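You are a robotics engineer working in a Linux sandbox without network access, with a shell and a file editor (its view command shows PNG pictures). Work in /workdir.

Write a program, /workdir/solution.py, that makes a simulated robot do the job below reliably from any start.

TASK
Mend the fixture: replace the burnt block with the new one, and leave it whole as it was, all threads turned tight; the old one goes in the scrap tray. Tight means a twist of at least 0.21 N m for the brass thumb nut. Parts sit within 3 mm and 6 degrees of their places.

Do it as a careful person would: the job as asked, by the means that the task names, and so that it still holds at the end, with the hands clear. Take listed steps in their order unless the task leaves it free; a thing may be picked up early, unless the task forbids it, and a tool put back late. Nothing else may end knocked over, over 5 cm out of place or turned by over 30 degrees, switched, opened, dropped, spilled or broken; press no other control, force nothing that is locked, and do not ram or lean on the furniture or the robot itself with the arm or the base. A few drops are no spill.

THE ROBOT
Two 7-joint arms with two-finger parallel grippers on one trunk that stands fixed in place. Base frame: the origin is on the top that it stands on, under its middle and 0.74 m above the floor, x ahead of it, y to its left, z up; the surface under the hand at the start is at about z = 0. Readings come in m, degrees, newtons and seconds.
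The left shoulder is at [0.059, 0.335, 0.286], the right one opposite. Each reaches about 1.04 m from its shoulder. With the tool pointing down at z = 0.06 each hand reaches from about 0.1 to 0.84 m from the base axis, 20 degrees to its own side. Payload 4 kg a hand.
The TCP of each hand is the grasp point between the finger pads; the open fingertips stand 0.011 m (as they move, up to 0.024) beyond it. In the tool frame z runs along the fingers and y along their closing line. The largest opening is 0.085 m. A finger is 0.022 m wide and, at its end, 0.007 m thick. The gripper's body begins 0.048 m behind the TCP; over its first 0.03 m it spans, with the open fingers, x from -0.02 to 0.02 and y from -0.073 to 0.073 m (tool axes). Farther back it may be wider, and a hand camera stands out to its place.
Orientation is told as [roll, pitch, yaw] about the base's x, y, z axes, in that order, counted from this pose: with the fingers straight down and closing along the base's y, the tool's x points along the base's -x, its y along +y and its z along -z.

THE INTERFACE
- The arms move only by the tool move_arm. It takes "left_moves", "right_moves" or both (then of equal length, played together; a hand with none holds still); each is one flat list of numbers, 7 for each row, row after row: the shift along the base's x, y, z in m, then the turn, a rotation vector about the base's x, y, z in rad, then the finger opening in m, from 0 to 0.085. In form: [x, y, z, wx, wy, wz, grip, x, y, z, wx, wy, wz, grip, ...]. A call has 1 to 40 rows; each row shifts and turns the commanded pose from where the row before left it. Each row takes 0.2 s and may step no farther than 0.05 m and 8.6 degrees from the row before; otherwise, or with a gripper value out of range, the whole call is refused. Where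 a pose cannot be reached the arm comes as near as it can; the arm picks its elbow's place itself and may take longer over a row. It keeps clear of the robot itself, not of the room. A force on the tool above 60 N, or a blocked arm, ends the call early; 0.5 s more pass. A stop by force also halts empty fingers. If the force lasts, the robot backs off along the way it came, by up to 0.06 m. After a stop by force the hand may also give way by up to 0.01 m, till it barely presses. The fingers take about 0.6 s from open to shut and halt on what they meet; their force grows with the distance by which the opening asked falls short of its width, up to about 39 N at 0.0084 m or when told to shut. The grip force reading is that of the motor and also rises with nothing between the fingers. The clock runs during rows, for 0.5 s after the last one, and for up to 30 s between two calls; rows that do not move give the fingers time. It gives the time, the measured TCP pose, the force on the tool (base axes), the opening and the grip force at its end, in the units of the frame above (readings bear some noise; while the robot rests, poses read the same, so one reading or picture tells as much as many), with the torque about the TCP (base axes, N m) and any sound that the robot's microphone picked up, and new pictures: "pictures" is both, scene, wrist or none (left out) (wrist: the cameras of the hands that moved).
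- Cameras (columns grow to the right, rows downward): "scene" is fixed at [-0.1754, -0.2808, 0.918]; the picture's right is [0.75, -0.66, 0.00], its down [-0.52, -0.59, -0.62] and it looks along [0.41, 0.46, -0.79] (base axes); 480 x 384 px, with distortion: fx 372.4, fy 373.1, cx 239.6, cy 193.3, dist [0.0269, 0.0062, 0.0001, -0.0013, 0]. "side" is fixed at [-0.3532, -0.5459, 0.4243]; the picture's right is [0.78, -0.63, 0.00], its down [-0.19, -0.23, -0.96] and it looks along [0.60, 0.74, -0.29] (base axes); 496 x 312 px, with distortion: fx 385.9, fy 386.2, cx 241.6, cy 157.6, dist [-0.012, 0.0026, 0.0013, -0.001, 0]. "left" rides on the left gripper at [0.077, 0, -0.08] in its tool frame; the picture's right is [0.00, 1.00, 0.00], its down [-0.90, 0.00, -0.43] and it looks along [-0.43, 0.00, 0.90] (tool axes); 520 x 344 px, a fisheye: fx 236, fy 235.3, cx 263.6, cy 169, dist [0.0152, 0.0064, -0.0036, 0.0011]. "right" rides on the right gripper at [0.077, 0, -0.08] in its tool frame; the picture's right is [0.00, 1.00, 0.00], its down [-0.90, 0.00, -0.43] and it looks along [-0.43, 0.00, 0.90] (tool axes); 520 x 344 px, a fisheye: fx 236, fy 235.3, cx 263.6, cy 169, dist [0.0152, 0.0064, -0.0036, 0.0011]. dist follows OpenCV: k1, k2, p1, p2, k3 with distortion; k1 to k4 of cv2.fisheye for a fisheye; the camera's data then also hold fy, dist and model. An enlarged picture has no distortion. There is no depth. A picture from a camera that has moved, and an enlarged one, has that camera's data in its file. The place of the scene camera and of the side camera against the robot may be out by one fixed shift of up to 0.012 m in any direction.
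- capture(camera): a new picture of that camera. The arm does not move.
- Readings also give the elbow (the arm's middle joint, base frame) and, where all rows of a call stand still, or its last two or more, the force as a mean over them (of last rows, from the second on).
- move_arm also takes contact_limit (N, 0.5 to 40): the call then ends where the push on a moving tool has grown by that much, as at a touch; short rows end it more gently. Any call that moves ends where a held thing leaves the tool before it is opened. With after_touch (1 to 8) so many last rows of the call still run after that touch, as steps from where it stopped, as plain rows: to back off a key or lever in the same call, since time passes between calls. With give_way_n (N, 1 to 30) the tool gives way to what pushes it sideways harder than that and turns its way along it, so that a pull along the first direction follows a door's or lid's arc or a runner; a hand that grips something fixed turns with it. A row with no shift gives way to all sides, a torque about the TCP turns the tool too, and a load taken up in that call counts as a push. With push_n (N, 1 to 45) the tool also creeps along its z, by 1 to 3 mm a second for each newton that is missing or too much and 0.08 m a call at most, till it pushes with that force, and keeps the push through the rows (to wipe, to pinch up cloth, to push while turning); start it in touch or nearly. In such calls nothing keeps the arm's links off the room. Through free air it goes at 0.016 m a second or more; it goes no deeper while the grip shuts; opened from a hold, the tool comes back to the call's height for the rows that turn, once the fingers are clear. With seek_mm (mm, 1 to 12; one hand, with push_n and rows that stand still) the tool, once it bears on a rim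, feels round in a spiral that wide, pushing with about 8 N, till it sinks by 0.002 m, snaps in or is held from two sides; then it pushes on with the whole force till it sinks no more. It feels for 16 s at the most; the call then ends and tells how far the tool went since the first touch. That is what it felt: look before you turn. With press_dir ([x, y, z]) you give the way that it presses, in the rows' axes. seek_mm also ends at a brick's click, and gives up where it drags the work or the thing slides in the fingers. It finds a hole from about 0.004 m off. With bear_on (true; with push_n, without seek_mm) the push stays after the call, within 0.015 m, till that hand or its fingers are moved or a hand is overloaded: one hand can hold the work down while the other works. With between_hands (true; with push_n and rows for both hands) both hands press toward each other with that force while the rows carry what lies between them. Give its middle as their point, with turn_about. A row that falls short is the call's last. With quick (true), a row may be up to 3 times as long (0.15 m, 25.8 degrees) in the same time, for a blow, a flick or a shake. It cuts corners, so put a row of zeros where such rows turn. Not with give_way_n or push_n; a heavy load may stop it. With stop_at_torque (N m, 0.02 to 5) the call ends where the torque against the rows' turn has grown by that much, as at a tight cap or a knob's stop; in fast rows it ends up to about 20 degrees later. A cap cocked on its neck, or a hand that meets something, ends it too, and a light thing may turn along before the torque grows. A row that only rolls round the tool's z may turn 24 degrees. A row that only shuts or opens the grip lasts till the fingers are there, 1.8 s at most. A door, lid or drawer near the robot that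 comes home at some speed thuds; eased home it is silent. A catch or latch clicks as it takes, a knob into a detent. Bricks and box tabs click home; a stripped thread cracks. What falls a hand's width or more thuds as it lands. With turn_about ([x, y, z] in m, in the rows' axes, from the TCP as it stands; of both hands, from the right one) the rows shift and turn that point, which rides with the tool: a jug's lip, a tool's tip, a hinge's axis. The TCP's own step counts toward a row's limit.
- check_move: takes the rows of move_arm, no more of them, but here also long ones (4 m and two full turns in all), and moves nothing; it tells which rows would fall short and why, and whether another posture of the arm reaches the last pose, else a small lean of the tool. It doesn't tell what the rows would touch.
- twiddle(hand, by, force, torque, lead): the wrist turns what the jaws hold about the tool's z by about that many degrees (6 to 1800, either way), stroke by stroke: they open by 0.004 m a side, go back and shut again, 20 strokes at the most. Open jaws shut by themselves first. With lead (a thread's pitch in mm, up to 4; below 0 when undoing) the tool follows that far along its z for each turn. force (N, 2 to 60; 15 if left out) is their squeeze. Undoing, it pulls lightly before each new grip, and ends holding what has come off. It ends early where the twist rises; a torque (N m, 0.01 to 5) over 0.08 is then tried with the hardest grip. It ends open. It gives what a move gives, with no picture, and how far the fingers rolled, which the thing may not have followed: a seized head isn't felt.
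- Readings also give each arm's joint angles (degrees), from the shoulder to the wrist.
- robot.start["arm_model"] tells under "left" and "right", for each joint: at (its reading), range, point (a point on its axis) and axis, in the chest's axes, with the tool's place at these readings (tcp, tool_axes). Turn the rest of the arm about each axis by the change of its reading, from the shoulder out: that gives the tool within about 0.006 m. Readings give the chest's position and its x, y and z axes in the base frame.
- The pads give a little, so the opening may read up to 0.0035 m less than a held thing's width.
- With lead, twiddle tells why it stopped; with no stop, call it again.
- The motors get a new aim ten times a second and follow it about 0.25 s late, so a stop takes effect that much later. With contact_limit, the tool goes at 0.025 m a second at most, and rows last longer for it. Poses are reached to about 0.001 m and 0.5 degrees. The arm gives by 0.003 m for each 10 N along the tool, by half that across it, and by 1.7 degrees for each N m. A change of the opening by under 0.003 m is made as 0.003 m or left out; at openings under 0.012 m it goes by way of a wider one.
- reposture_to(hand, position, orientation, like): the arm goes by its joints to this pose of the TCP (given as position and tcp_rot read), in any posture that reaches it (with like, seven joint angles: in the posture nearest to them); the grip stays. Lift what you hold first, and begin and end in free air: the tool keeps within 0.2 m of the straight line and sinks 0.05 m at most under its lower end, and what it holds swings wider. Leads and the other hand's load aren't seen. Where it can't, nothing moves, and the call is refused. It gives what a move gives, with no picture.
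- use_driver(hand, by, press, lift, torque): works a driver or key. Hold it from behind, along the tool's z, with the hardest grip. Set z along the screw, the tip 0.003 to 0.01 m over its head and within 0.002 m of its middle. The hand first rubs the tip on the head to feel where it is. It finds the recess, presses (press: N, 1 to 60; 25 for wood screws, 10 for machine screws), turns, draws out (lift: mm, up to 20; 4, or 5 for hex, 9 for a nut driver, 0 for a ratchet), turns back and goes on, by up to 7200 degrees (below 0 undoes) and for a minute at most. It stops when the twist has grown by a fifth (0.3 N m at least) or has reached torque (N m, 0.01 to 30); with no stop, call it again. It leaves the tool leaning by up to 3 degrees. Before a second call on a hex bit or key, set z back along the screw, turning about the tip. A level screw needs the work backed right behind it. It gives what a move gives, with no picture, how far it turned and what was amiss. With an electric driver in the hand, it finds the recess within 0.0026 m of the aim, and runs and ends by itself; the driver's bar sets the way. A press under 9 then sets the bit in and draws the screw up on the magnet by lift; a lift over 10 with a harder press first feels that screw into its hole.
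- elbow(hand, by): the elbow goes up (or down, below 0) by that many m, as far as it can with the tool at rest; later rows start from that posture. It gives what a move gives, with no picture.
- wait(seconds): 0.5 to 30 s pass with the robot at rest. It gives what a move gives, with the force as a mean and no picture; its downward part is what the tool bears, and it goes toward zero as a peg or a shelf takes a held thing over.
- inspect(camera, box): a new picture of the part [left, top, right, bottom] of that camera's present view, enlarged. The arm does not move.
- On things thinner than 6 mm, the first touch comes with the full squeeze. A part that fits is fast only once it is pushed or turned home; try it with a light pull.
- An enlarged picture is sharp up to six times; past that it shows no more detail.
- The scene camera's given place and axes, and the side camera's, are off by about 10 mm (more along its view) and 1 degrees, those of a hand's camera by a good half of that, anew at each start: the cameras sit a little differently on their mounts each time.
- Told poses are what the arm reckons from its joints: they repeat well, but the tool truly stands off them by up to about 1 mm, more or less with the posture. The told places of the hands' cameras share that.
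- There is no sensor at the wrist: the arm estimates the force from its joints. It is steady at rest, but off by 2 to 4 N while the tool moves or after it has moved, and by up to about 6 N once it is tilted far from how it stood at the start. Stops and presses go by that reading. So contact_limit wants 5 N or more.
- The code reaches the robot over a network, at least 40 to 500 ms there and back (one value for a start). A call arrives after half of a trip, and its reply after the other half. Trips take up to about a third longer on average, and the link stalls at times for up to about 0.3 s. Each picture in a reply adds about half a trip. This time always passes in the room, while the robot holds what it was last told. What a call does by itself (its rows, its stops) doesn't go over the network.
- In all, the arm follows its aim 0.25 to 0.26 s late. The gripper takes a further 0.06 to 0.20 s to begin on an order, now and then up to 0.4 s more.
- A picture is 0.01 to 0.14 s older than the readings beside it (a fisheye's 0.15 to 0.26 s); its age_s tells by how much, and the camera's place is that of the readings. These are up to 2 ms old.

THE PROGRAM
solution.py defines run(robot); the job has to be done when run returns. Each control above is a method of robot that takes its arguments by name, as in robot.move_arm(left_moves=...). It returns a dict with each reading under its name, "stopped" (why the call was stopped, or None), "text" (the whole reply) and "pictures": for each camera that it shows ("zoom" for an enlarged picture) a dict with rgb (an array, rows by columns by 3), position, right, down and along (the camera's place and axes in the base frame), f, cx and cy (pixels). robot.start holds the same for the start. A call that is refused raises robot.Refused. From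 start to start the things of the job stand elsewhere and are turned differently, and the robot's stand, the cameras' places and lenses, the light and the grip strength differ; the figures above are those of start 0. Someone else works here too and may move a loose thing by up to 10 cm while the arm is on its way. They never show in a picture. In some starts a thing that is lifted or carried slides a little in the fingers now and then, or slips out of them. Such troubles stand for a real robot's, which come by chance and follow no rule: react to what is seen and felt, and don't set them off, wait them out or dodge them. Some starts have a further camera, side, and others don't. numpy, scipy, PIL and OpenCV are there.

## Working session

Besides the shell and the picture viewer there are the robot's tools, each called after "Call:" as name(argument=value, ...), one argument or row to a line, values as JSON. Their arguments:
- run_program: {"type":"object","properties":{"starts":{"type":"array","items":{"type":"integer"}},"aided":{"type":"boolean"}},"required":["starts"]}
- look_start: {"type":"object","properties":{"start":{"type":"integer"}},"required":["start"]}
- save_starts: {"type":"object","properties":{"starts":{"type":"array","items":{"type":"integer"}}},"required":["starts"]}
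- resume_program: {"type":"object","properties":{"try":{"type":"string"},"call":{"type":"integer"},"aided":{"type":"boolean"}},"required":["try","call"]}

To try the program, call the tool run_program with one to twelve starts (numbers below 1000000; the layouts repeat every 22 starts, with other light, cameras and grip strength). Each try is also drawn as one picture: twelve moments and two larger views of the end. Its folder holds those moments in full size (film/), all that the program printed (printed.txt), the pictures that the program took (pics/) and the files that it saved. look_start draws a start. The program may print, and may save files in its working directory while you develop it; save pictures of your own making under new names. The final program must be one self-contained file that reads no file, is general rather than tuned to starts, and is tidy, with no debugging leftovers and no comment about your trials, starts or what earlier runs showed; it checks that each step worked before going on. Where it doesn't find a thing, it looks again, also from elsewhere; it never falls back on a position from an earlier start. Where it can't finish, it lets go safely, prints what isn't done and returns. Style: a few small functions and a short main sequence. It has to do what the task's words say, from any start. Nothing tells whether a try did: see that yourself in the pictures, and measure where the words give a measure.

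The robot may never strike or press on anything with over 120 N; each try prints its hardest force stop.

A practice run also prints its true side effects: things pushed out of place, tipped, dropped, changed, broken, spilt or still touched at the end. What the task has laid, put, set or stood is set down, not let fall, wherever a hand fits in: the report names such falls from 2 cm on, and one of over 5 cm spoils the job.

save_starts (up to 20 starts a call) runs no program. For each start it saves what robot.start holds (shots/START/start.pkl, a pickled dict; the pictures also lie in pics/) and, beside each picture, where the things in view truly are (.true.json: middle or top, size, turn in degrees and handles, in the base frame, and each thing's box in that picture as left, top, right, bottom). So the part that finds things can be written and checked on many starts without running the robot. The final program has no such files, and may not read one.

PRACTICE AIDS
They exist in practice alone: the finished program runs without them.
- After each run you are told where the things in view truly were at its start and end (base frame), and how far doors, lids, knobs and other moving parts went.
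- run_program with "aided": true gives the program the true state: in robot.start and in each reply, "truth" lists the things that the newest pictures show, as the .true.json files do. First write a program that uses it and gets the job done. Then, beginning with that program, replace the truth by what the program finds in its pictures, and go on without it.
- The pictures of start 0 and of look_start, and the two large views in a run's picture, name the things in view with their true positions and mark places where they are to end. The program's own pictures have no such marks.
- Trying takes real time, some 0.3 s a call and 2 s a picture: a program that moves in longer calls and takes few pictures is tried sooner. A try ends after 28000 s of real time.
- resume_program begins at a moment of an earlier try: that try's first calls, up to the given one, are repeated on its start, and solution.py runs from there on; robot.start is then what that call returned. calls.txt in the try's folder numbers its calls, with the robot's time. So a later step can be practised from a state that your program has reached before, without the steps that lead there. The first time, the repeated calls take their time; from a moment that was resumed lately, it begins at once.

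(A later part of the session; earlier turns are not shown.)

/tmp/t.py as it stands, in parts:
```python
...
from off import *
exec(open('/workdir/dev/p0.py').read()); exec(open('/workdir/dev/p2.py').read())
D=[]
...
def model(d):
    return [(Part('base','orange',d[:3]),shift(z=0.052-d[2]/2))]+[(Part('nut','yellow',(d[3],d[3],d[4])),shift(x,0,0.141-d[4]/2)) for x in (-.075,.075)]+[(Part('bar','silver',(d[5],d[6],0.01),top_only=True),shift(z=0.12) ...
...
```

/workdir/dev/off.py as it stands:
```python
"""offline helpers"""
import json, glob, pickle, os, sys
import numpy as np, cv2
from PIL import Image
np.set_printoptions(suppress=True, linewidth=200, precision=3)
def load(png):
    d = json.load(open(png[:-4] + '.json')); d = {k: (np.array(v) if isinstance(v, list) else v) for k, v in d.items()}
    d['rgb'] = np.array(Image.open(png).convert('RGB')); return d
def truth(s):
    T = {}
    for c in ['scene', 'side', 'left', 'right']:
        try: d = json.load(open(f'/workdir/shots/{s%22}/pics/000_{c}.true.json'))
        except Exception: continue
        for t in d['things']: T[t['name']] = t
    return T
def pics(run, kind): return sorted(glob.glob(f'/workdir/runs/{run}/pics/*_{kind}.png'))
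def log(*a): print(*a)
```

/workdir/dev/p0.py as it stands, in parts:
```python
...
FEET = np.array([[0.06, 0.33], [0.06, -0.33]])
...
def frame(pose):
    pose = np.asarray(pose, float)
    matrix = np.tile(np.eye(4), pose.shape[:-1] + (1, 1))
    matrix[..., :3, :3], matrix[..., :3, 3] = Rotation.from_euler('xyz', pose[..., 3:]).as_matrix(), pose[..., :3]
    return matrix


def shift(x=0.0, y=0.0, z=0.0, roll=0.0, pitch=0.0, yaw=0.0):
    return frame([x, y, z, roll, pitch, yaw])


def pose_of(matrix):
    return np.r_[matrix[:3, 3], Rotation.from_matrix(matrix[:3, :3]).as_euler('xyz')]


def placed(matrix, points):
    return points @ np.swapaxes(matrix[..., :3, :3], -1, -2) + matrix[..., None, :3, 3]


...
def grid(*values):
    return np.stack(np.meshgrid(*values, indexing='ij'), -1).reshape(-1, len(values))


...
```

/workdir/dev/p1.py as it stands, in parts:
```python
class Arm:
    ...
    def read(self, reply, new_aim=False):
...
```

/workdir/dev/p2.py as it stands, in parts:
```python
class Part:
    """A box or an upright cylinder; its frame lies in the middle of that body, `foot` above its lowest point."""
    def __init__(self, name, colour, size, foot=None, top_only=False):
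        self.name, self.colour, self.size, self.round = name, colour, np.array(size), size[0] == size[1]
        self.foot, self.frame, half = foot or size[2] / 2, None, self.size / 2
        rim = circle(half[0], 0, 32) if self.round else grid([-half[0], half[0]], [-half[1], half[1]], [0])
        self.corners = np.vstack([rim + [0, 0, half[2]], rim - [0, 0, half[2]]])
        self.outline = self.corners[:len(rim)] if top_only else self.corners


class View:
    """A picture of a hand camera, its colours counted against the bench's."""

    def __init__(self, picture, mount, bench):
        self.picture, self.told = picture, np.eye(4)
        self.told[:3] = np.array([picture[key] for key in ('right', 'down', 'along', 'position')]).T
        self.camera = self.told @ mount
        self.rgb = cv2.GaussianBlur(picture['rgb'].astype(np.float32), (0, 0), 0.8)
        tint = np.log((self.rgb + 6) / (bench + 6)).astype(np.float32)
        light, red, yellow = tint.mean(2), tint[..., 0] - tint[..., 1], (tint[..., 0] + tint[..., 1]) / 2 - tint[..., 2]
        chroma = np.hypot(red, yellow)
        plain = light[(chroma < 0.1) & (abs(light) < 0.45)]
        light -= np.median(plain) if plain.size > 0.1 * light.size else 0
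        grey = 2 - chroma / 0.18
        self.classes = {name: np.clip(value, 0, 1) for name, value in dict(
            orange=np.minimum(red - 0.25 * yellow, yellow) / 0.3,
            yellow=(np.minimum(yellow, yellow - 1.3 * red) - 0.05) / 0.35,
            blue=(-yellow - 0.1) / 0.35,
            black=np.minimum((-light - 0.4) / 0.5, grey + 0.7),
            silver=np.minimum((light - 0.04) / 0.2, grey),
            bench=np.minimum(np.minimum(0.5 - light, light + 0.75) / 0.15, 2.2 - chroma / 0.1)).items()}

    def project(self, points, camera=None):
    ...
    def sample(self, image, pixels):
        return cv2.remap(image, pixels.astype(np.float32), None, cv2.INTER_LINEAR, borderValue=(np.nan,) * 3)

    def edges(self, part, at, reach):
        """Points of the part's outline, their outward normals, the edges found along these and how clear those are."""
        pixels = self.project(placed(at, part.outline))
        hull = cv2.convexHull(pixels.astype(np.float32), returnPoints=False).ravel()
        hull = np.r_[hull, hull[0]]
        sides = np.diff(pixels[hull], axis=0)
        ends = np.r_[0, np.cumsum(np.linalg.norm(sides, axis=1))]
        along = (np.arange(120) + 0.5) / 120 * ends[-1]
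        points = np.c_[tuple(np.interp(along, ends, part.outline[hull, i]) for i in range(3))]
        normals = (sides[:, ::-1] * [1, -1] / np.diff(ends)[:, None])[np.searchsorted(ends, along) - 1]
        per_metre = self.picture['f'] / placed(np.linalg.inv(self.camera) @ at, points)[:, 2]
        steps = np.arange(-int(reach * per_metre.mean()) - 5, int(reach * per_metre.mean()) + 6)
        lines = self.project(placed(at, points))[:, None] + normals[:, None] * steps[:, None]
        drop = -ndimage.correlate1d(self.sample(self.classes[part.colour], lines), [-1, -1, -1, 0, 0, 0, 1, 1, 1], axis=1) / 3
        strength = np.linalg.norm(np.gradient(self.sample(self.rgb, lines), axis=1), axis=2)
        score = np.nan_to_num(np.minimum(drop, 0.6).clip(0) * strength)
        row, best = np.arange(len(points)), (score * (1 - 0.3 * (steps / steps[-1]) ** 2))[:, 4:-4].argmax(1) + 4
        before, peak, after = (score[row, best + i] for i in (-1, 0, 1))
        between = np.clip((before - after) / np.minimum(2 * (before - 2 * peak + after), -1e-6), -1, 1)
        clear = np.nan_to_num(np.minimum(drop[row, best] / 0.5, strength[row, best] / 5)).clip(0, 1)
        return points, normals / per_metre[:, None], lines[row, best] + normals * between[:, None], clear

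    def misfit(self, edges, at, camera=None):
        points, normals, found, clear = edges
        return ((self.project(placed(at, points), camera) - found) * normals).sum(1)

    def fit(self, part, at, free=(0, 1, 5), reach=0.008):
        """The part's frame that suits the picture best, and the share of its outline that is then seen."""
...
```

View /workdir/dev/v.png

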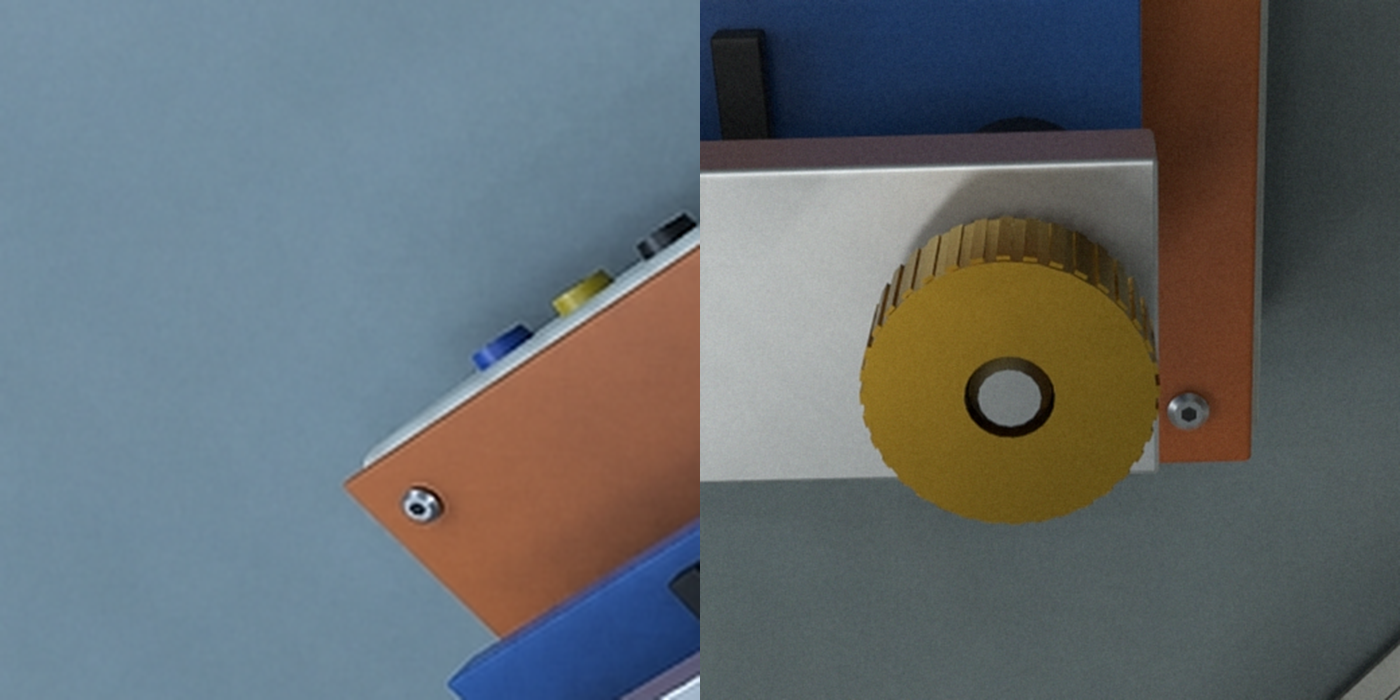

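```bash
cd /workdir; cat > /tmp/t2.py <<'EOF'
exec(open('/tmp/t.py').read().split('d0=')[0])
d0=np.array([0.2158,0.1159,0.005,0.0285,0.0104,0.1795,0.0355]); m=model(d0)
for s,B,V in D:
    p=np.zeros(9)
    for it in range(3):
        E=[]
        for i,v in enumerate(V):
            v.camera=v.told@frame(p[:6]); A=B@shift(p[6],p[7],yaw=p[8])
            for k,(part,seat) in enumerate(m):
                if v.picture['f']>800 or (it==0 and k): continue
                at=v.fit(part,A@seat,(0,1,2,5),0.014)[0] if it==0 else A@seat
                e=v.edges(part,at,[0.001,0.003,0.0015][it])
                if e[3].mean()>0.3: E.append((i,v,k,e))
        def res(x):
            M=frame(x[:6]); A=B@shift(x[6],x[7],yaw=x[8])
            return np.r_[np.concatenate([e[3]*v.misfit(e,A@m[k][1],v.told@M) for i,v,k,e in E]),0.003*x[:9]]
        p=optimize.least_squares(res,p,loss='cauchy',f_scale=0.0003,x_scale=0.01,gtol=1e-14).x
    A=B@shift(p[6],p[7],yaw=p[8]); out=[]
    for v in V:
        v.camera=v.told@frame(p[:6])
        if v.picture['f']<800:
            at,q=v.fit(m[0][0],A@m[0][1]); d=pose_of(np.linalg.inv(A@m[0][1])@at); out.append(f'B({d[0]*1000:.1f},{d[1]*1000:.1f},{np.degrees(d[5]):.2f})')
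        else:
            N=min((A@m[k][1] for k in (1,2)),key=lambda N:np.linalg.norm(v.project(N[None,:3,3])-260))
            at,q=v.fit(m[1][0],N,(0,1),0.004); d=pose_of(np.linalg.inv(N)@at); out.append(f'N({d[0]*1000:.1f},{d[1]*1000:.1f})')
    print(s,(p[6:8]*1000).round(1),*out)
EOF
python3 /tmp/t2.py; grep -B1 zoom runs/012_start2/log.txt | grep -v -- "^--" | cut -c1-150;  grep -B2 zoom runs/012_start21/log.txt | grep  "^   l" | cut -c1-150
```

```text
0 [-0.3 -0.6] B(-0.7,-0.2,-0.01) B(0.4,-0.0,0.12) B(-0.2,0.1,-0.10) N(-0.1,0.7) B(-2.0,-0.1,-0.01) N(-0.1,0.4) B(-0.1,0.0,0.04)
2 [ 1.4 -0.2] B(-0.3,0.1,-0.02) B(1.0,-0.0,0.07) B(0.2,0.0,-0.14) N(0.2,-0.8) B(-0.2,0.1,0.07) N(0.2,-0.2) B(0.2,-0.1,0.08)
3 [-0.4  0.9] B(-0.9,0.2,-0.09) B(0.4,0.3,0.04) B(0.1,0.2,-0.05) N(-0.2,0.2) B(-0.1,-0.0,0.03) N(0.3,0.2) B(0.2,-0.1,0.03)
5 [1.3 0.4] B(-0.1,0.4,0.03) B(0.2,0.1,0.09) B(-0.7,0.3,-0.17) N(0.1,-0.1) B(-1.5,-0.1,0.04) N(0.2,-0.3) B(0.4,-0.2,0.09)
6 [ 1.2 -1. ] B(-0.6,0.1,-0.01) B(0.0,0.1,0.04) B(-0.2,-0.1,-0.01) N(0.3,0.4) B(0.2,-0.0,0.01) N(-0.0,0.3) B(0.2,-0.0,-0.02)
9 [-0.4 -0.6] B(-0.6,0.1,0.01) B(0.3,0.7,0.46) B(-0.1,-0.1,-0.01) N(0.1,0.3) B(0.0,0.2,-0.00) N(0.2,0.4) B(0.2,0.1,0.01)
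10 [ 0.2 -0.8] B(-1.0,-0.1,0.03) B(-0.0,0.1,0.13) B(-0.1,0.1,-0.08) N(-0.1,0.3) B(-0.3,0.1,0.01) N(0.2,0.3) B(0.1,0.0,-0.00)
11 [-0.6  0.1] B(0.2,0.0,0.04) B(0.3,0.2,0.09) B(1.1,-0.0,-0.14) N(-0.3,0.3) B(-0.1,0.2,0.04) N(-0.2,0.6) B(1.4,0.2,-0.03)
15 [-0.2 -1.3] B(0.2,-0.1,-0.01) B(1.0,0.1,-0.03) B(-0.1,-0.0,-0.03) N(-0.0,0.2) B(-0.1,-0.1,-0.01)
16 [ 0.9 -0.7] B(-0.7,0.1,-0.01) B(-0.1,0.0,0.09) B(0.0,-0.2,-0.12) N(0.3,0.4) B(0.5,-0.1,-0.00)
18 [0.  0.6] B(-0.7,-0.6,0.35) B(0.1,-0.2,0.10) B(0.8,-0.0,-0.08) N(-0.1,0.3) B(-0.3,0.1,0.01) N(-0.2,0.2) B(0.8,0.1,-0.04)
21 [ 0.5 -2.6] B(0.1,0.0,-0.00) B(-0.1,-0.2,0.05) B(-0.2,-0.3,-0.10) N(0.2,-0.1) B(-1.5,-0.2,-0.02) N(-0.2,0.1) B(-0.5,-0.1,0.03)
model [-69.  -2.  -0. 122.   0.  60.  -0.]
zoom [145, 10, 367, 224] (520, 520, 3) 429.5
model [-69.  -2.  -0. 122.  -0.  60. 121.]
zoom [146, 0, 386, 233] (520, 520, 3) 381.1
model [ -69.   -2.   -0.  122.    0.   60. -121.]
zoom [172, 26, 371, 216] (520, 520, 3) 506.2
   l 39.3 [136.4 645.2 209.6] [ -0.1  -0.2 -53.5] F [ 1.5 -0.7  0.1] T -0.02 o 85.1 0.0 q [-69   9   9 116  -2  55 -48]  left joints allow a turn abou
zoom [217, 126, 313, 212] (520, 520, 3) 1248.3
zoom [129, 56, 365, 275] (520, 520, 3) 435.9
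   l 41.2 [165.1 497.7 209.8] [  0.   -0.1 -53.4] F [0.6 1.2 2.1] T -0.03 o 85.1 0.1 q [-58  -8   1 134   0  54 -68]  left joints allow a turn about t
zoom [217, 126, 313, 212] (520, 520, 3) 1248.3
zoom [151, 0, 427, 205] (520, 520, 3) 312.3
   l 29.8 [273.2 135.3 240.6] [   0.    -0.1 -222.7] F [0.2 0.  1.1] T 0.09 o 85.2 0.1 q [ 34   2  -8 117   0  60   0]  left joints allow a turn about
   l 33.6 [273.3 135.2 240.4] [   0.1    0.1 -343. ] F [-1.3  0.6 -0.3] T 0.23 o 85.2 0.0 q [ 29   3 -13 117   1  60 120]  left joints allow a turn ab
   l 39.3 [273.5 135.2 240.4] [   0.2   -0.1 -101.9] F [0.3 1.6 0.3] T 0.19 o 85.2 0.1 q [  35    2   -7  118    0   60 -121]  left joints allow a tur
   l 42.3 [269.5 210.2 210.6] [   0.    -0.3 -165.3] F [ 0.8 -0.6  0.6] T 0.11 o 85.2 0.1 q [ 28  -1  -2 128   0  54 -44]  left joints allow a turn ab
   l 44.7 [276.9  59.1 209.8] [   0.     0.1 -165.2] F [1.4 2.6 0.3] T 0.2 o 85.2 0.1 q [ 45  12  -7 112   2  56 -68]  left joints allow a turn about 
```

```bash
cd /workdir; cat >> /tmp/t2.py <<'EOF'
    if s in (0,21):
        for v in V:
            if v.picture['f']>800: continue
            at=A@m[0][1]; e=v.edges(m[0][0],at,0.003); r=v.misfit(e,at)*1000
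            c=(np.linalg.inv(at)@v.camera)[:3,3]; print('  cam',c.round(3))
            for name,sel in (('+x',e[0][:,0]>0.1078),('-x',e[0][:,0]<-0.1078),('+y',e[0][:,1]>0.0578),('-y',e[0][:,1]<-0.0578)):
                print('    ',name,r[sel&(e[3]>0.6)].round(1)[::2 if 'y' in name else 1])
EOF
python3 /tmp/t2.py | grep -A26 -E "^(0|21) " | grep -E "^ " 
```

```text
  cam [-0.074 -0.004  0.281]
     +x [-0.  -0.1 -0.1 -0.1 -0.2 -0.  -0.  -0.  -0. ]
     -x [ 0.4  0.2  0.3 -0.9 -0.9 -0.9  0.3 -0.9 -1.  -1.  -1.  -1.  -0.9 -1.  -1.  -1.  -1.   0.4 -1.  -1.  -1.  -1.  -1.   0.3  0.1]
     +y [0.2 0.2 0.2 0.2 0.2 0.2 0.4 0.4 0.3 0.3 0.4 0.3 0.4 0.5 0.5 0.5 0.5 0.3 0.1]
     -y [-0.  -0.  -0.1  0.3 -0.1 -0.2 -0.1 -0.1 -0.2 -0.2 -0.1 -0.2 -0.1 -0.2 -0.2  0.  -0.1 -0.  -0.1  0.1]
  cam [0.033 0.067 0.281]
     +x [-0.  -0.2 -0.2 -0.1 -0.2 -0.2 -0.3 -0.2 -0.3 -0.4 -0.3 -0.7 -0.4 -0.4]
     -x [0.6 0.7 0.4 0.6 0.6 0.6 0.6 0.6 0.7]
     +y [ 0.5  0.3  0.3  0.3  0.3  0.3  0.2  0.2  0.2  0.2  0.1  0.1  0.1  0.   0.  -0.  -0.1 -0.1 -0.1 -0.1 -0.1]
     -y [0.2 0.2 0.2 0.2 0.1 0.2 0.1 0.2 0.2 0.2 0.2 0.1 0.1 0.1 0.2 0.1 0.1 0.1]
  cam [ 0.041 -0.061  0.281]
     +x [0.5 0.2 0.2 0.3 0.2 0.3 0.4 0.4 0.4 0.4 0.3 0.4 0.3 0.4 0.1]
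     -x [-0.2 -0.2 -0.2 -0.2 -0.1 -0.1  0.1  0.1]
     +y [-0.  -0.1  0.  -0.  -0.   0.  -0.1 -0.   0.   0.   0.   0.   0.1  0.1  0.1  0.1  0.1  0.1]
     -y [ 0.1 -0.  -0.   0.   0.1  0.1  0.1 -1.8  0.2 -1.8 -1.8  0.2  0.1  0.2  0.2  0.2  0.3  0.4  0.3  0.4  0.4]
  cam [-0.112 -0.064  0.251]
     +x [-0.   0.   0.1  0.1  0.1  0.1  0.1 -0.4]
     -x [-1.9  0.3 -2.  -2.1 -2.  -2.  -2.  -2.1 -2.  -2.1 -2.  -2.1  0.1  0.1  0.1 -2.1 -2.2 -2.3 -2.3  0.1  0.1  0.  -0. ]
     +y [ 0.1  0.2  0.2  0.2 -0.3  0.1  0.1  0.2  0.2  0.2  0.3  0.1  0.2  0.2]
     -y [-0.4 -0.1 -0.1 -2.1 -2.2 -0.  -2.1 -2.2 -0.1  0.1 -0.  -0.  -0.  -0.  -0.  -0.  -0.  -0.  -0.1 -0.1 -0.1]
  cam [ 0.038 -0.064  0.251]
     +x [0.1 0.  0.1 0.1 0.1 0.  0.1 0.1 0.  0.2]
     -x [-0.1 -0.  -0.  -0.  -0.  -0.1 -0.  -0.1 -0.1]
     +y [ 0.2  0.2  0.2  0.3  0.2  0.1  0.1  0.2  0.3  0.2  0.3  0.2  0.2  0.2  0.2  0.2 -0.8]
     -y [ 0.2  0.1  0.1 -2.3  0.2 -2.3 -2.2  0.1  0.3  0.1  0.1  0.1  0.1  0.1  0.1  0.1  0.1  0.1  0.1  0.1  0.   0.1]
  cam [0.052 0.056 0.262]
     +x [ 0.1 -0.  -0.  -0.  -0.1 -0.   0.   0.1  0.  -0.2 -0.1 -0.   0.  -0.1  0.  -0.  -0.2 -0.1 -0.1 -0.1]
     -x [ 0.1 -0.1  0.   0.1  0.1  0.1  0.1  0.2]
     +y [-0.  -0.1 -0.1 -2.1 -2.1 -2.1 -2.1 -2.1 -2.1 -2.1 -2.  -2.  -2.  -2.  -1.9 -2.  -1.9 -1.9 -1.9 -1.8  0. ]
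     -y [-0.1 -0.1 -0.1 -0.1 -0.1 -0.   0.   0.  -0.2 -0.1 -0.  -0.1 -0.1 -0.  -0.1 -0.  -0.1  0. ]
  cam [ 0.02  -0.069  0.261]
     +x [ 0.1 -2.5  0.5  0.1  0.2  0.2  0.2  0.2  0.1  0.3  0.3  0.2  0.1  0.2]
     -x [ 0.   0.1  0.1  0.2  0.1  0.2  0.1 -0.5 -0.6 -0.5  0.3]
     +y [0.6 0.6 0.6 0.6 0.6 0.6 0.6 0.6 0.6 0.5 0.5 0.5 0.6 0.5 0.5 0.5 0.5]
     -y [ 0.2 -0.1 -0.  -0.  -0.1 -0.1 -0.1 -0.1 -0.1 -0.1 -0.1 -0.1 -0.1 -0.1 -0.1 -0.1 -0.1 -0.2 -0.1 -0.1 -0.1 -0. ]
  cam [-0.073  0.019  0.262]
     +x [ 0.1  0.1  0.1  0.1  0.1 -0.  -0.  -0.   0. ]
     -x [-0.2 -0.3 -0.3 -0.3 -1.3 -1.3 -1.3 -1.2 -1.2 -1.2 -1.2 -1.2 -0.  -0.  -0.  -0.   0.   0.  -1.  -1.  -1.   0.1  0.  -1.   0.1]
     +y [ 0.3 -0.7 -0.6 -0.6 -0.5 -0.5 -0.5 -0.5 -0.5 -0.5 -0.5 -0.4 -0.5 -0.4 -0.4 -0.3 -0.4  0.5  0.6  0.6]
     -y [-0.6 -0.6 -0.5 -0.5 -0.5 -0.5 -0.5 -0.4 -0.5 -0.4 -0.4 -0.2 -0.4 -0.4 -0.4 -0.3 -0.3 -0.2 -0.3]
  cam [-0.093  0.075  0.231]
     +x [0.3 0.3 0.2 0.2 0.2 0.2 0.2 0.1]
     -x [-0.4 -0.2 -0.4 -0.4 -1.7 -0.1 -1.6 -1.7 -1.7 -1.7 -1.6 -1.6 -1.7 -1.6 -1.6 -1.6 -1.6 -1.6 -1.5 -1.6 -1.5]
     +y [0.5 0.1 0.1 0.3 0.2 0.1 0.2 0.1 0.1 0.1 0.2 0.1 0.2 0.1 0.1 0.1 0.1 0.1 0.2 0.1 0.2 0.1]
     -y [ 2.2 -0.2 -0.2]
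  cam [0.057 0.075 0.231]
     +x [0.7 0.5 0.5 0.5 0.5 0.6 0.5 0.5 0.5 0.5 0.6 0.5 0.5 0.5 0.4 0. ]
     -x [-0.6 -0.6 -0.6 -0.5 -0.6 -0.5 -0.5  0.1]
     +y [0.1 0.2 0.2 0.1 0.2 0.1 0.1 0.1 0.1 0.1 0.1 0.1 0.  0.1 0.1 0.2 0.1 0.1 0.1 0.1 0.1 0.1]
     -y []
```

```bash
cd /workdir; python3 - <<'EOF'
s=open('dev/p2.py').read()
s=s.replace("""        self.classes = {name: np.clip(value, 0, 1) for name, value in dict(
""","""        self.classes = dict(
""").replace("2.2 - chroma / 0.1)).items()}","2.2 - chroma / 0.1))")
s=s.replace("""        drop = -ndimage.correlate1d(self.sample(self.classes[part.colour], lines), [-1, -1, -1, 0, 0, 0, 1, 1, 1], axis=1) / 3
        strength = np.linalg.norm(np.gradient(self.sample(self.rgb, lines), axis=1), axis=2)
        score = np.nan_to_num(np.minimum(drop, 0.6).clip(0) * strength)
""","""        profile = self.sample(self.classes[part.colour], lines)
        drop = ndimage.correlate1d(profile.clip(0, 1), [1, 1, 1, 0, 0, 0, -1, -1, -1], axis=1) / 3
        strength = np.linalg.norm(np.gradient(self.sample(self.rgb, lines), axis=1), axis=2)
        score = np.nan_to_num(drop.clip(0, 0.6) * np.sqrt(strength) * -np.gradient(profile.clip(-0.3), axis=1))
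""")
open('dev/p2.py','w').write(s)
EOF
python3 /tmp/t2.py | grep -v "^ "; python3 /tmp/t.py | cut -d'd' -f2- | head -5
```

```text
0 [-0.3 -0.6] B(-0.0,-0.1,0.01) B(0.5,0.0,0.13) B(-0.0,0.1,-0.05) N(-0.2,0.8) B(-0.1,-0.0,0.01) N(-0.2,0.4) B(-0.1,-0.0,0.04)
2 [ 1.4 -0.3] B(-0.2,-0.1,0.00) B(0.4,0.1,0.08) B(0.2,0.0,-0.11) N(0.1,-0.7) B(-0.1,0.2,0.05) N(0.1,-0.1) B(-0.0,0.2,0.04)
3 [-0.4  0.9] B(-0.1,0.1,-0.01) B(0.3,0.2,0.05) B(0.2,0.2,-0.04) N(-0.2,0.2) B(-0.1,0.0,0.02) N(0.3,0.2) B(-0.0,0.0,0.01)
5 [1.4 0.3] B(0.1,0.3,-0.01) B(0.1,0.1,0.10) B(0.1,0.2,-0.07) N(0.0,-0.1) B(-0.2,-0.1,0.04) N(0.1,-0.3) B(0.4,-0.2,0.09)
6 [ 1.2 -1.1] B(-0.1,0.0,0.03) B(0.2,0.0,0.04) B(-0.1,-0.0,0.02) N(0.2,0.4) B(0.1,-0.0,0.01) N(-0.0,0.3) B(-0.0,0.0,0.04)
9 [-0.5 -0.6] B(-0.2,-0.1,0.02) B(0.4,0.1,-0.00) B(0.2,-0.1,0.03) N(0.0,0.4) B(-0.0,0.3,0.02) N(0.1,0.5) B(-0.0,0.2,0.05)
10 [ 0.2 -0.8] B(-0.2,-0.0,-0.03) B(0.1,0.1,0.10) B(0.0,0.2,-0.07) N(-0.1,0.2) B(-0.2,0.1,-0.01) N(0.2,0.3) B(0.1,0.1,-0.01)
11 [-0.6  0.1] B(-0.0,0.0,-0.00) B(-0.0,0.1,0.09) B(0.0,0.1,-0.08) N(-0.3,0.2) B(-0.3,0.2,0.01) N(-0.3,0.5) B(-0.1,0.2,-0.05)
15 [-0.2 -1.4] B(0.0,-0.1,0.02) B(0.2,0.1,0.01) B(-0.1,0.0,-0.01) N(-0.2,0.3) B(-0.1,-0.0,0.01)
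16 [ 0.9 -0.8] B(-0.1,0.2,-0.00) B(0.2,0.0,0.09) B(0.0,-0.2,-0.11) N(0.4,0.4) B(0.1,-0.0,0.03)
18 [0.1 0.6] B(-0.5,0.0,-0.02) B(0.0,-0.2,0.11) B(0.2,0.1,-0.05) N(-0.2,0.3) B(-0.4,0.0,0.02) N(-0.2,0.3) B(0.4,0.0,-0.01)
21 [ 0.5 -2.6] B(0.2,-0.0,-0.01) B(-0.2,-0.1,0.08) B(-0.1,-0.3,-0.09) N(0.2,-0.0) B(-0.2,-0.1,0.01) N(-0.3,0.2) B(-0.4,-0.1,0.04)
ims [215.8  115.87   3.13  27.75  10.9  179.24  35.63] rms 0.27
ims [216.04 115.92   4.96  27.82  11.   179.8   35.52] rms 0.267
ims [216.17 115.98   2.79  28.13  10.54 179.48  35.44] rms 0.225
ims [216.04 116.24   0.18  27.96  10.91 179.72  35.9 ] rms 0.271
ims [215.96 115.87   3.41  28.17  10.62 179.36  35.1 ] rms 0.225
```

```bash
cd /workdir; cat > dev/p3.py <<'EOF'


class Bench:
    """A map of the bench top: where it is bare, and how high things stand on it."""
    CELL, CORNER, SHAPE = 0.0025, np.array([-0.25, -0.9]), (300, 760)

    def __init__(self):
        self.places = self.CORNER + grid(*map(np.arange, self.SHAPE)) * self.CELL
        self.bare, self.parts = np.zeros(self.SHAPE, bool), []
        near = lambda place: np.linalg.norm(self.places - place, axis=1).reshape(self.SHAPE)
        x, y = self.places.T.reshape(2, *self.SHAPE)
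        # Nothing passes over the arms' feet, the mast or the furniture ahead.
        tall = (near(FEET[0]) < 0.06) | (near(FEET[1]) < 0.06) | ((x < 0.025) & (abs(y) < 0.025)) | (x > 0.425)
        self.fixed = np.where(tall, 1.0, np.where(near([0, 0]) < 0.07, 0.11, 0.0)).astype(np.float32)

    def cells(self, points):
        index = ((points[..., :2] - self.CORNER) / self.CELL).round().astype(int).clip(0, np.array(self.SHAPE) - 1)
        return index[..., 0], index[..., 1]

    def from_above(self, view, image, z):
        pixels = view.project(np.c_[self.places, np.full(len(self.places), z)])
        return np.nan_to_num(view.sample(image, pixels.reshape(*self.SHAPE, 2)))

    def note_bare(self, view):
        """Adds the wide, smooth stretches of the bench's colour in this picture."""
        light = np.log(cv2.GaussianBlur(view.rgb.mean(2), (0, 0), 0.8) + 6)
        smooth = (view.classes['bench'] > 0.5) & (np.hypot(*np.gradient(light)) < 0.035)
        labels, count = ndimage.label(ndimage.binary_opening(self.from_above(view, np.float32(smooth), 0) > 0.5, iterations=2))
        each = np.arange(count + 1)
        bright = ndimage.mean(self.from_above(view, view.classes['silver'].clip(0, 1), 0), labels, each)
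        self.bare |= ((np.bincount(labels.ravel()) * self.CELL ** 2 > 0.015) & (bright < 0.6) & (each > 0))[labels]

    def cover(self, points, margin=0.0):
        """The cells under these points' convex hull."""
        cover = np.zeros(self.SHAPE, np.uint8)
        cv2.fillConvexPoly(cover, cv2.convexHull(np.int32(np.c_[self.cells(points)[::-1]])), 1)
        return self.widened(cover, margin) > 0

    def widened(self, image, margin):
        return cv2.dilate(image, cv2.getStructuringElement(cv2.MORPH_ELLIPSE, (2 * round(margin / self.CELL) + 1,) * 2))

    def search(self, views, part, rests, allowed):
        """The frame, out of the rests turned and shifted over the allowed cells, that shows the part's colour best."""
        best, around = (-np.inf, None), self.bare.astype(np.float32)
        others = np.any([self.cover(p.points(), 0.012) for p in self.parts if p is not part and p.colour == part.colour] + [0 * around], 0)
        for view, rest in ((view, rest) for view in views for rest in rests):
            colour = self.from_above(view, view.classes[part.colour].clip(0, 1), placed(rest, part.outline)[:, 2].mean()) * ~others
            for yaw in np.arange(0, np.pi, 0.1) if not part.round or abs(rest[2, 2]) < 0.9 else [0]:
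                turned = shift(yaw=yaw) @ rest
                shape = self.cover(placed(turned, part.corners) + [*self.CORNER + 60 * self.CELL, 0])[:121, :121].astype(np.float32)
                band = self.widened(shape, 0.015) - shape
                inner = cv2.filter2D(np.float32(colour), -1, shape / shape.sum() - band / band.sum())
                score = np.where(allowed, inner * np.sqrt(cv2.filter2D(around, -1, band / band.sum()).clip(0.1)), -1)
                if score.max() > best[0]:
                    best = score.max(), shift(*self.places[score.argmax()]) @ turned
        return best
EOF
python3 - <<'EOF'
s=open('/workdir/dev/p2.py').read()
s=s.replace("""if top_only else self.corners
""","""if top_only else self.corners

    def points(self):
        return placed(self.frame, self.corners)
""")
open('/workdir/dev/p2.py','w').write(s)
EOF
cat > /tmp/t.py <<'EOF'
import sys,time; sys.path.insert(0,'/workdir/dev')
from off import *
for f in ('p0','p2','p3'): exec(open(f'/workdir/dev/{f}.py').read())
ims=[]
for s in (0,2,3,5,6,9,10,11,15,16,18,21):
    T=truth(s); run=f'012_start{s}'; V=[]; b=Bench(); t0=time.time()
    for side in ('left','right'):
        p=load(pics(run,side)[1]); v=View(p,np.eye(4),np.ones(3)*100)
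        uv=v.project(grid(np.linspace(0,.3,30),np.linspace(-.25,.25,50)+(0.2 if side=='left' else -0.1),[0]))
        V.append(View(p,np.eye(4),np.nanmedian(v.sample(v.rgb,uv[None])[0],axis=0))); b.note_bare(V[-1])
    out=[]
    im=np.dstack([b.from_above(V[0],V[0].rgb[...,i].copy(),0) for i in range(3)]); im[b.bare,1]+=60
    for part,name in ((Part('tray','orange',(0.152,0.112,0.03)),'scrap tray'),(Part('base','orange',(0.216,0.116,0.052),top_only=True),'fixture base'),(Part('b','yellow',(0.072,0.04,0.024)),'new block')):
        sc,part.frame=b.search(V,part,[shift(z=part.foot)],b.fixed<1); b.parts.append(part); t=T[name]
        out.append(f"{name} {sc:.2f} {((part.frame[:2,3]-t.get('centre',t.get('top'))[:2])*1000).round()} {(np.degrees(pose_of(part.frame)[5])-t['yaw']+90)%180-90:.0f}")
        im[b.cover(part.points(),0.003)&~b.cover(part.points())]=(255,0,0)
    print(s,*out,round(time.time()-t0,1)); ims.append(im.clip(0,255).astype(np.uint8)[::-1,::-1])
Image.fromarray(np.vstack([np.hstack(ims[i:i+2]) for i in range(0,12,2)])).save('dev/v.png')
EOF
python3 /tmp/t.py
```

```text
0 scrap tray 0.51 [ -5. -43.] -90 fixture base 0.39 [  14. -325.] -66 new block 0.54 [ 1. -1.] 0 3.2
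2 scrap tray 0.48 [  0. -29.] 90 fixture base 0.30 [ 32. -49.] -38 new block 0.56 [-1. 10.] 3 3.1
3 scrap tray 0.52 [ -3. -38.] -90 fixture base 0.31 [ -1. -59.] -42 new block 0.63 [-6. -1.] 5 3.0
5 scrap tray 0.51 [  3. -62.] -90 fixture base 0.38 [   7. -193.] -75 new block 0.54 [ 111. -368.] 13 3.0
6 scrap tray 0.43 [ -6. -26.] -88 fixture base 0.25 [18. -5.] -7 new block 0.53 [191. 382.] 12 3.0
9 scrap tray 0.51 [-3. 37.] -90 fixture base 0.26 [12.  8.] -2 new block 0.54 [-1. -1.] -12 3.0
10 scrap tray 0.49 [-15. -32.] 88 fixture base 0.39 [11. -7.] 2 new block 0.66 [17. -5.] -2 3.1
11 scrap tray 0.44 [-7. 45.] 88 fixture base 0.29 [-264. -777.] 33 new block 0.59 [-34. 322.] -54 3.2
15 scrap tray 0.50 [ -7. -24.] -89 fixture base 0.31 [  3. -12.] 7 new block 0.55 [7. 1.] 11 3.2
16 scrap tray 0.51 [-2. 47.] -88 fixture base 0.26 [  86. -294.] 76 new block 0.53 [ 118. -374.] -4 3.2
18 scrap tray 0.52 [  3. -35.] -90 fixture base 0.34 [  7. -29.] -10 new block 0.51 [1. 1.] 4 3.2
21 scrap tray 0.52 [ -5. -25.] -90 fixture base 0.31 [ -33. -245.] 87 new block 0.61 [ 101. -331.] -62 3.2
```

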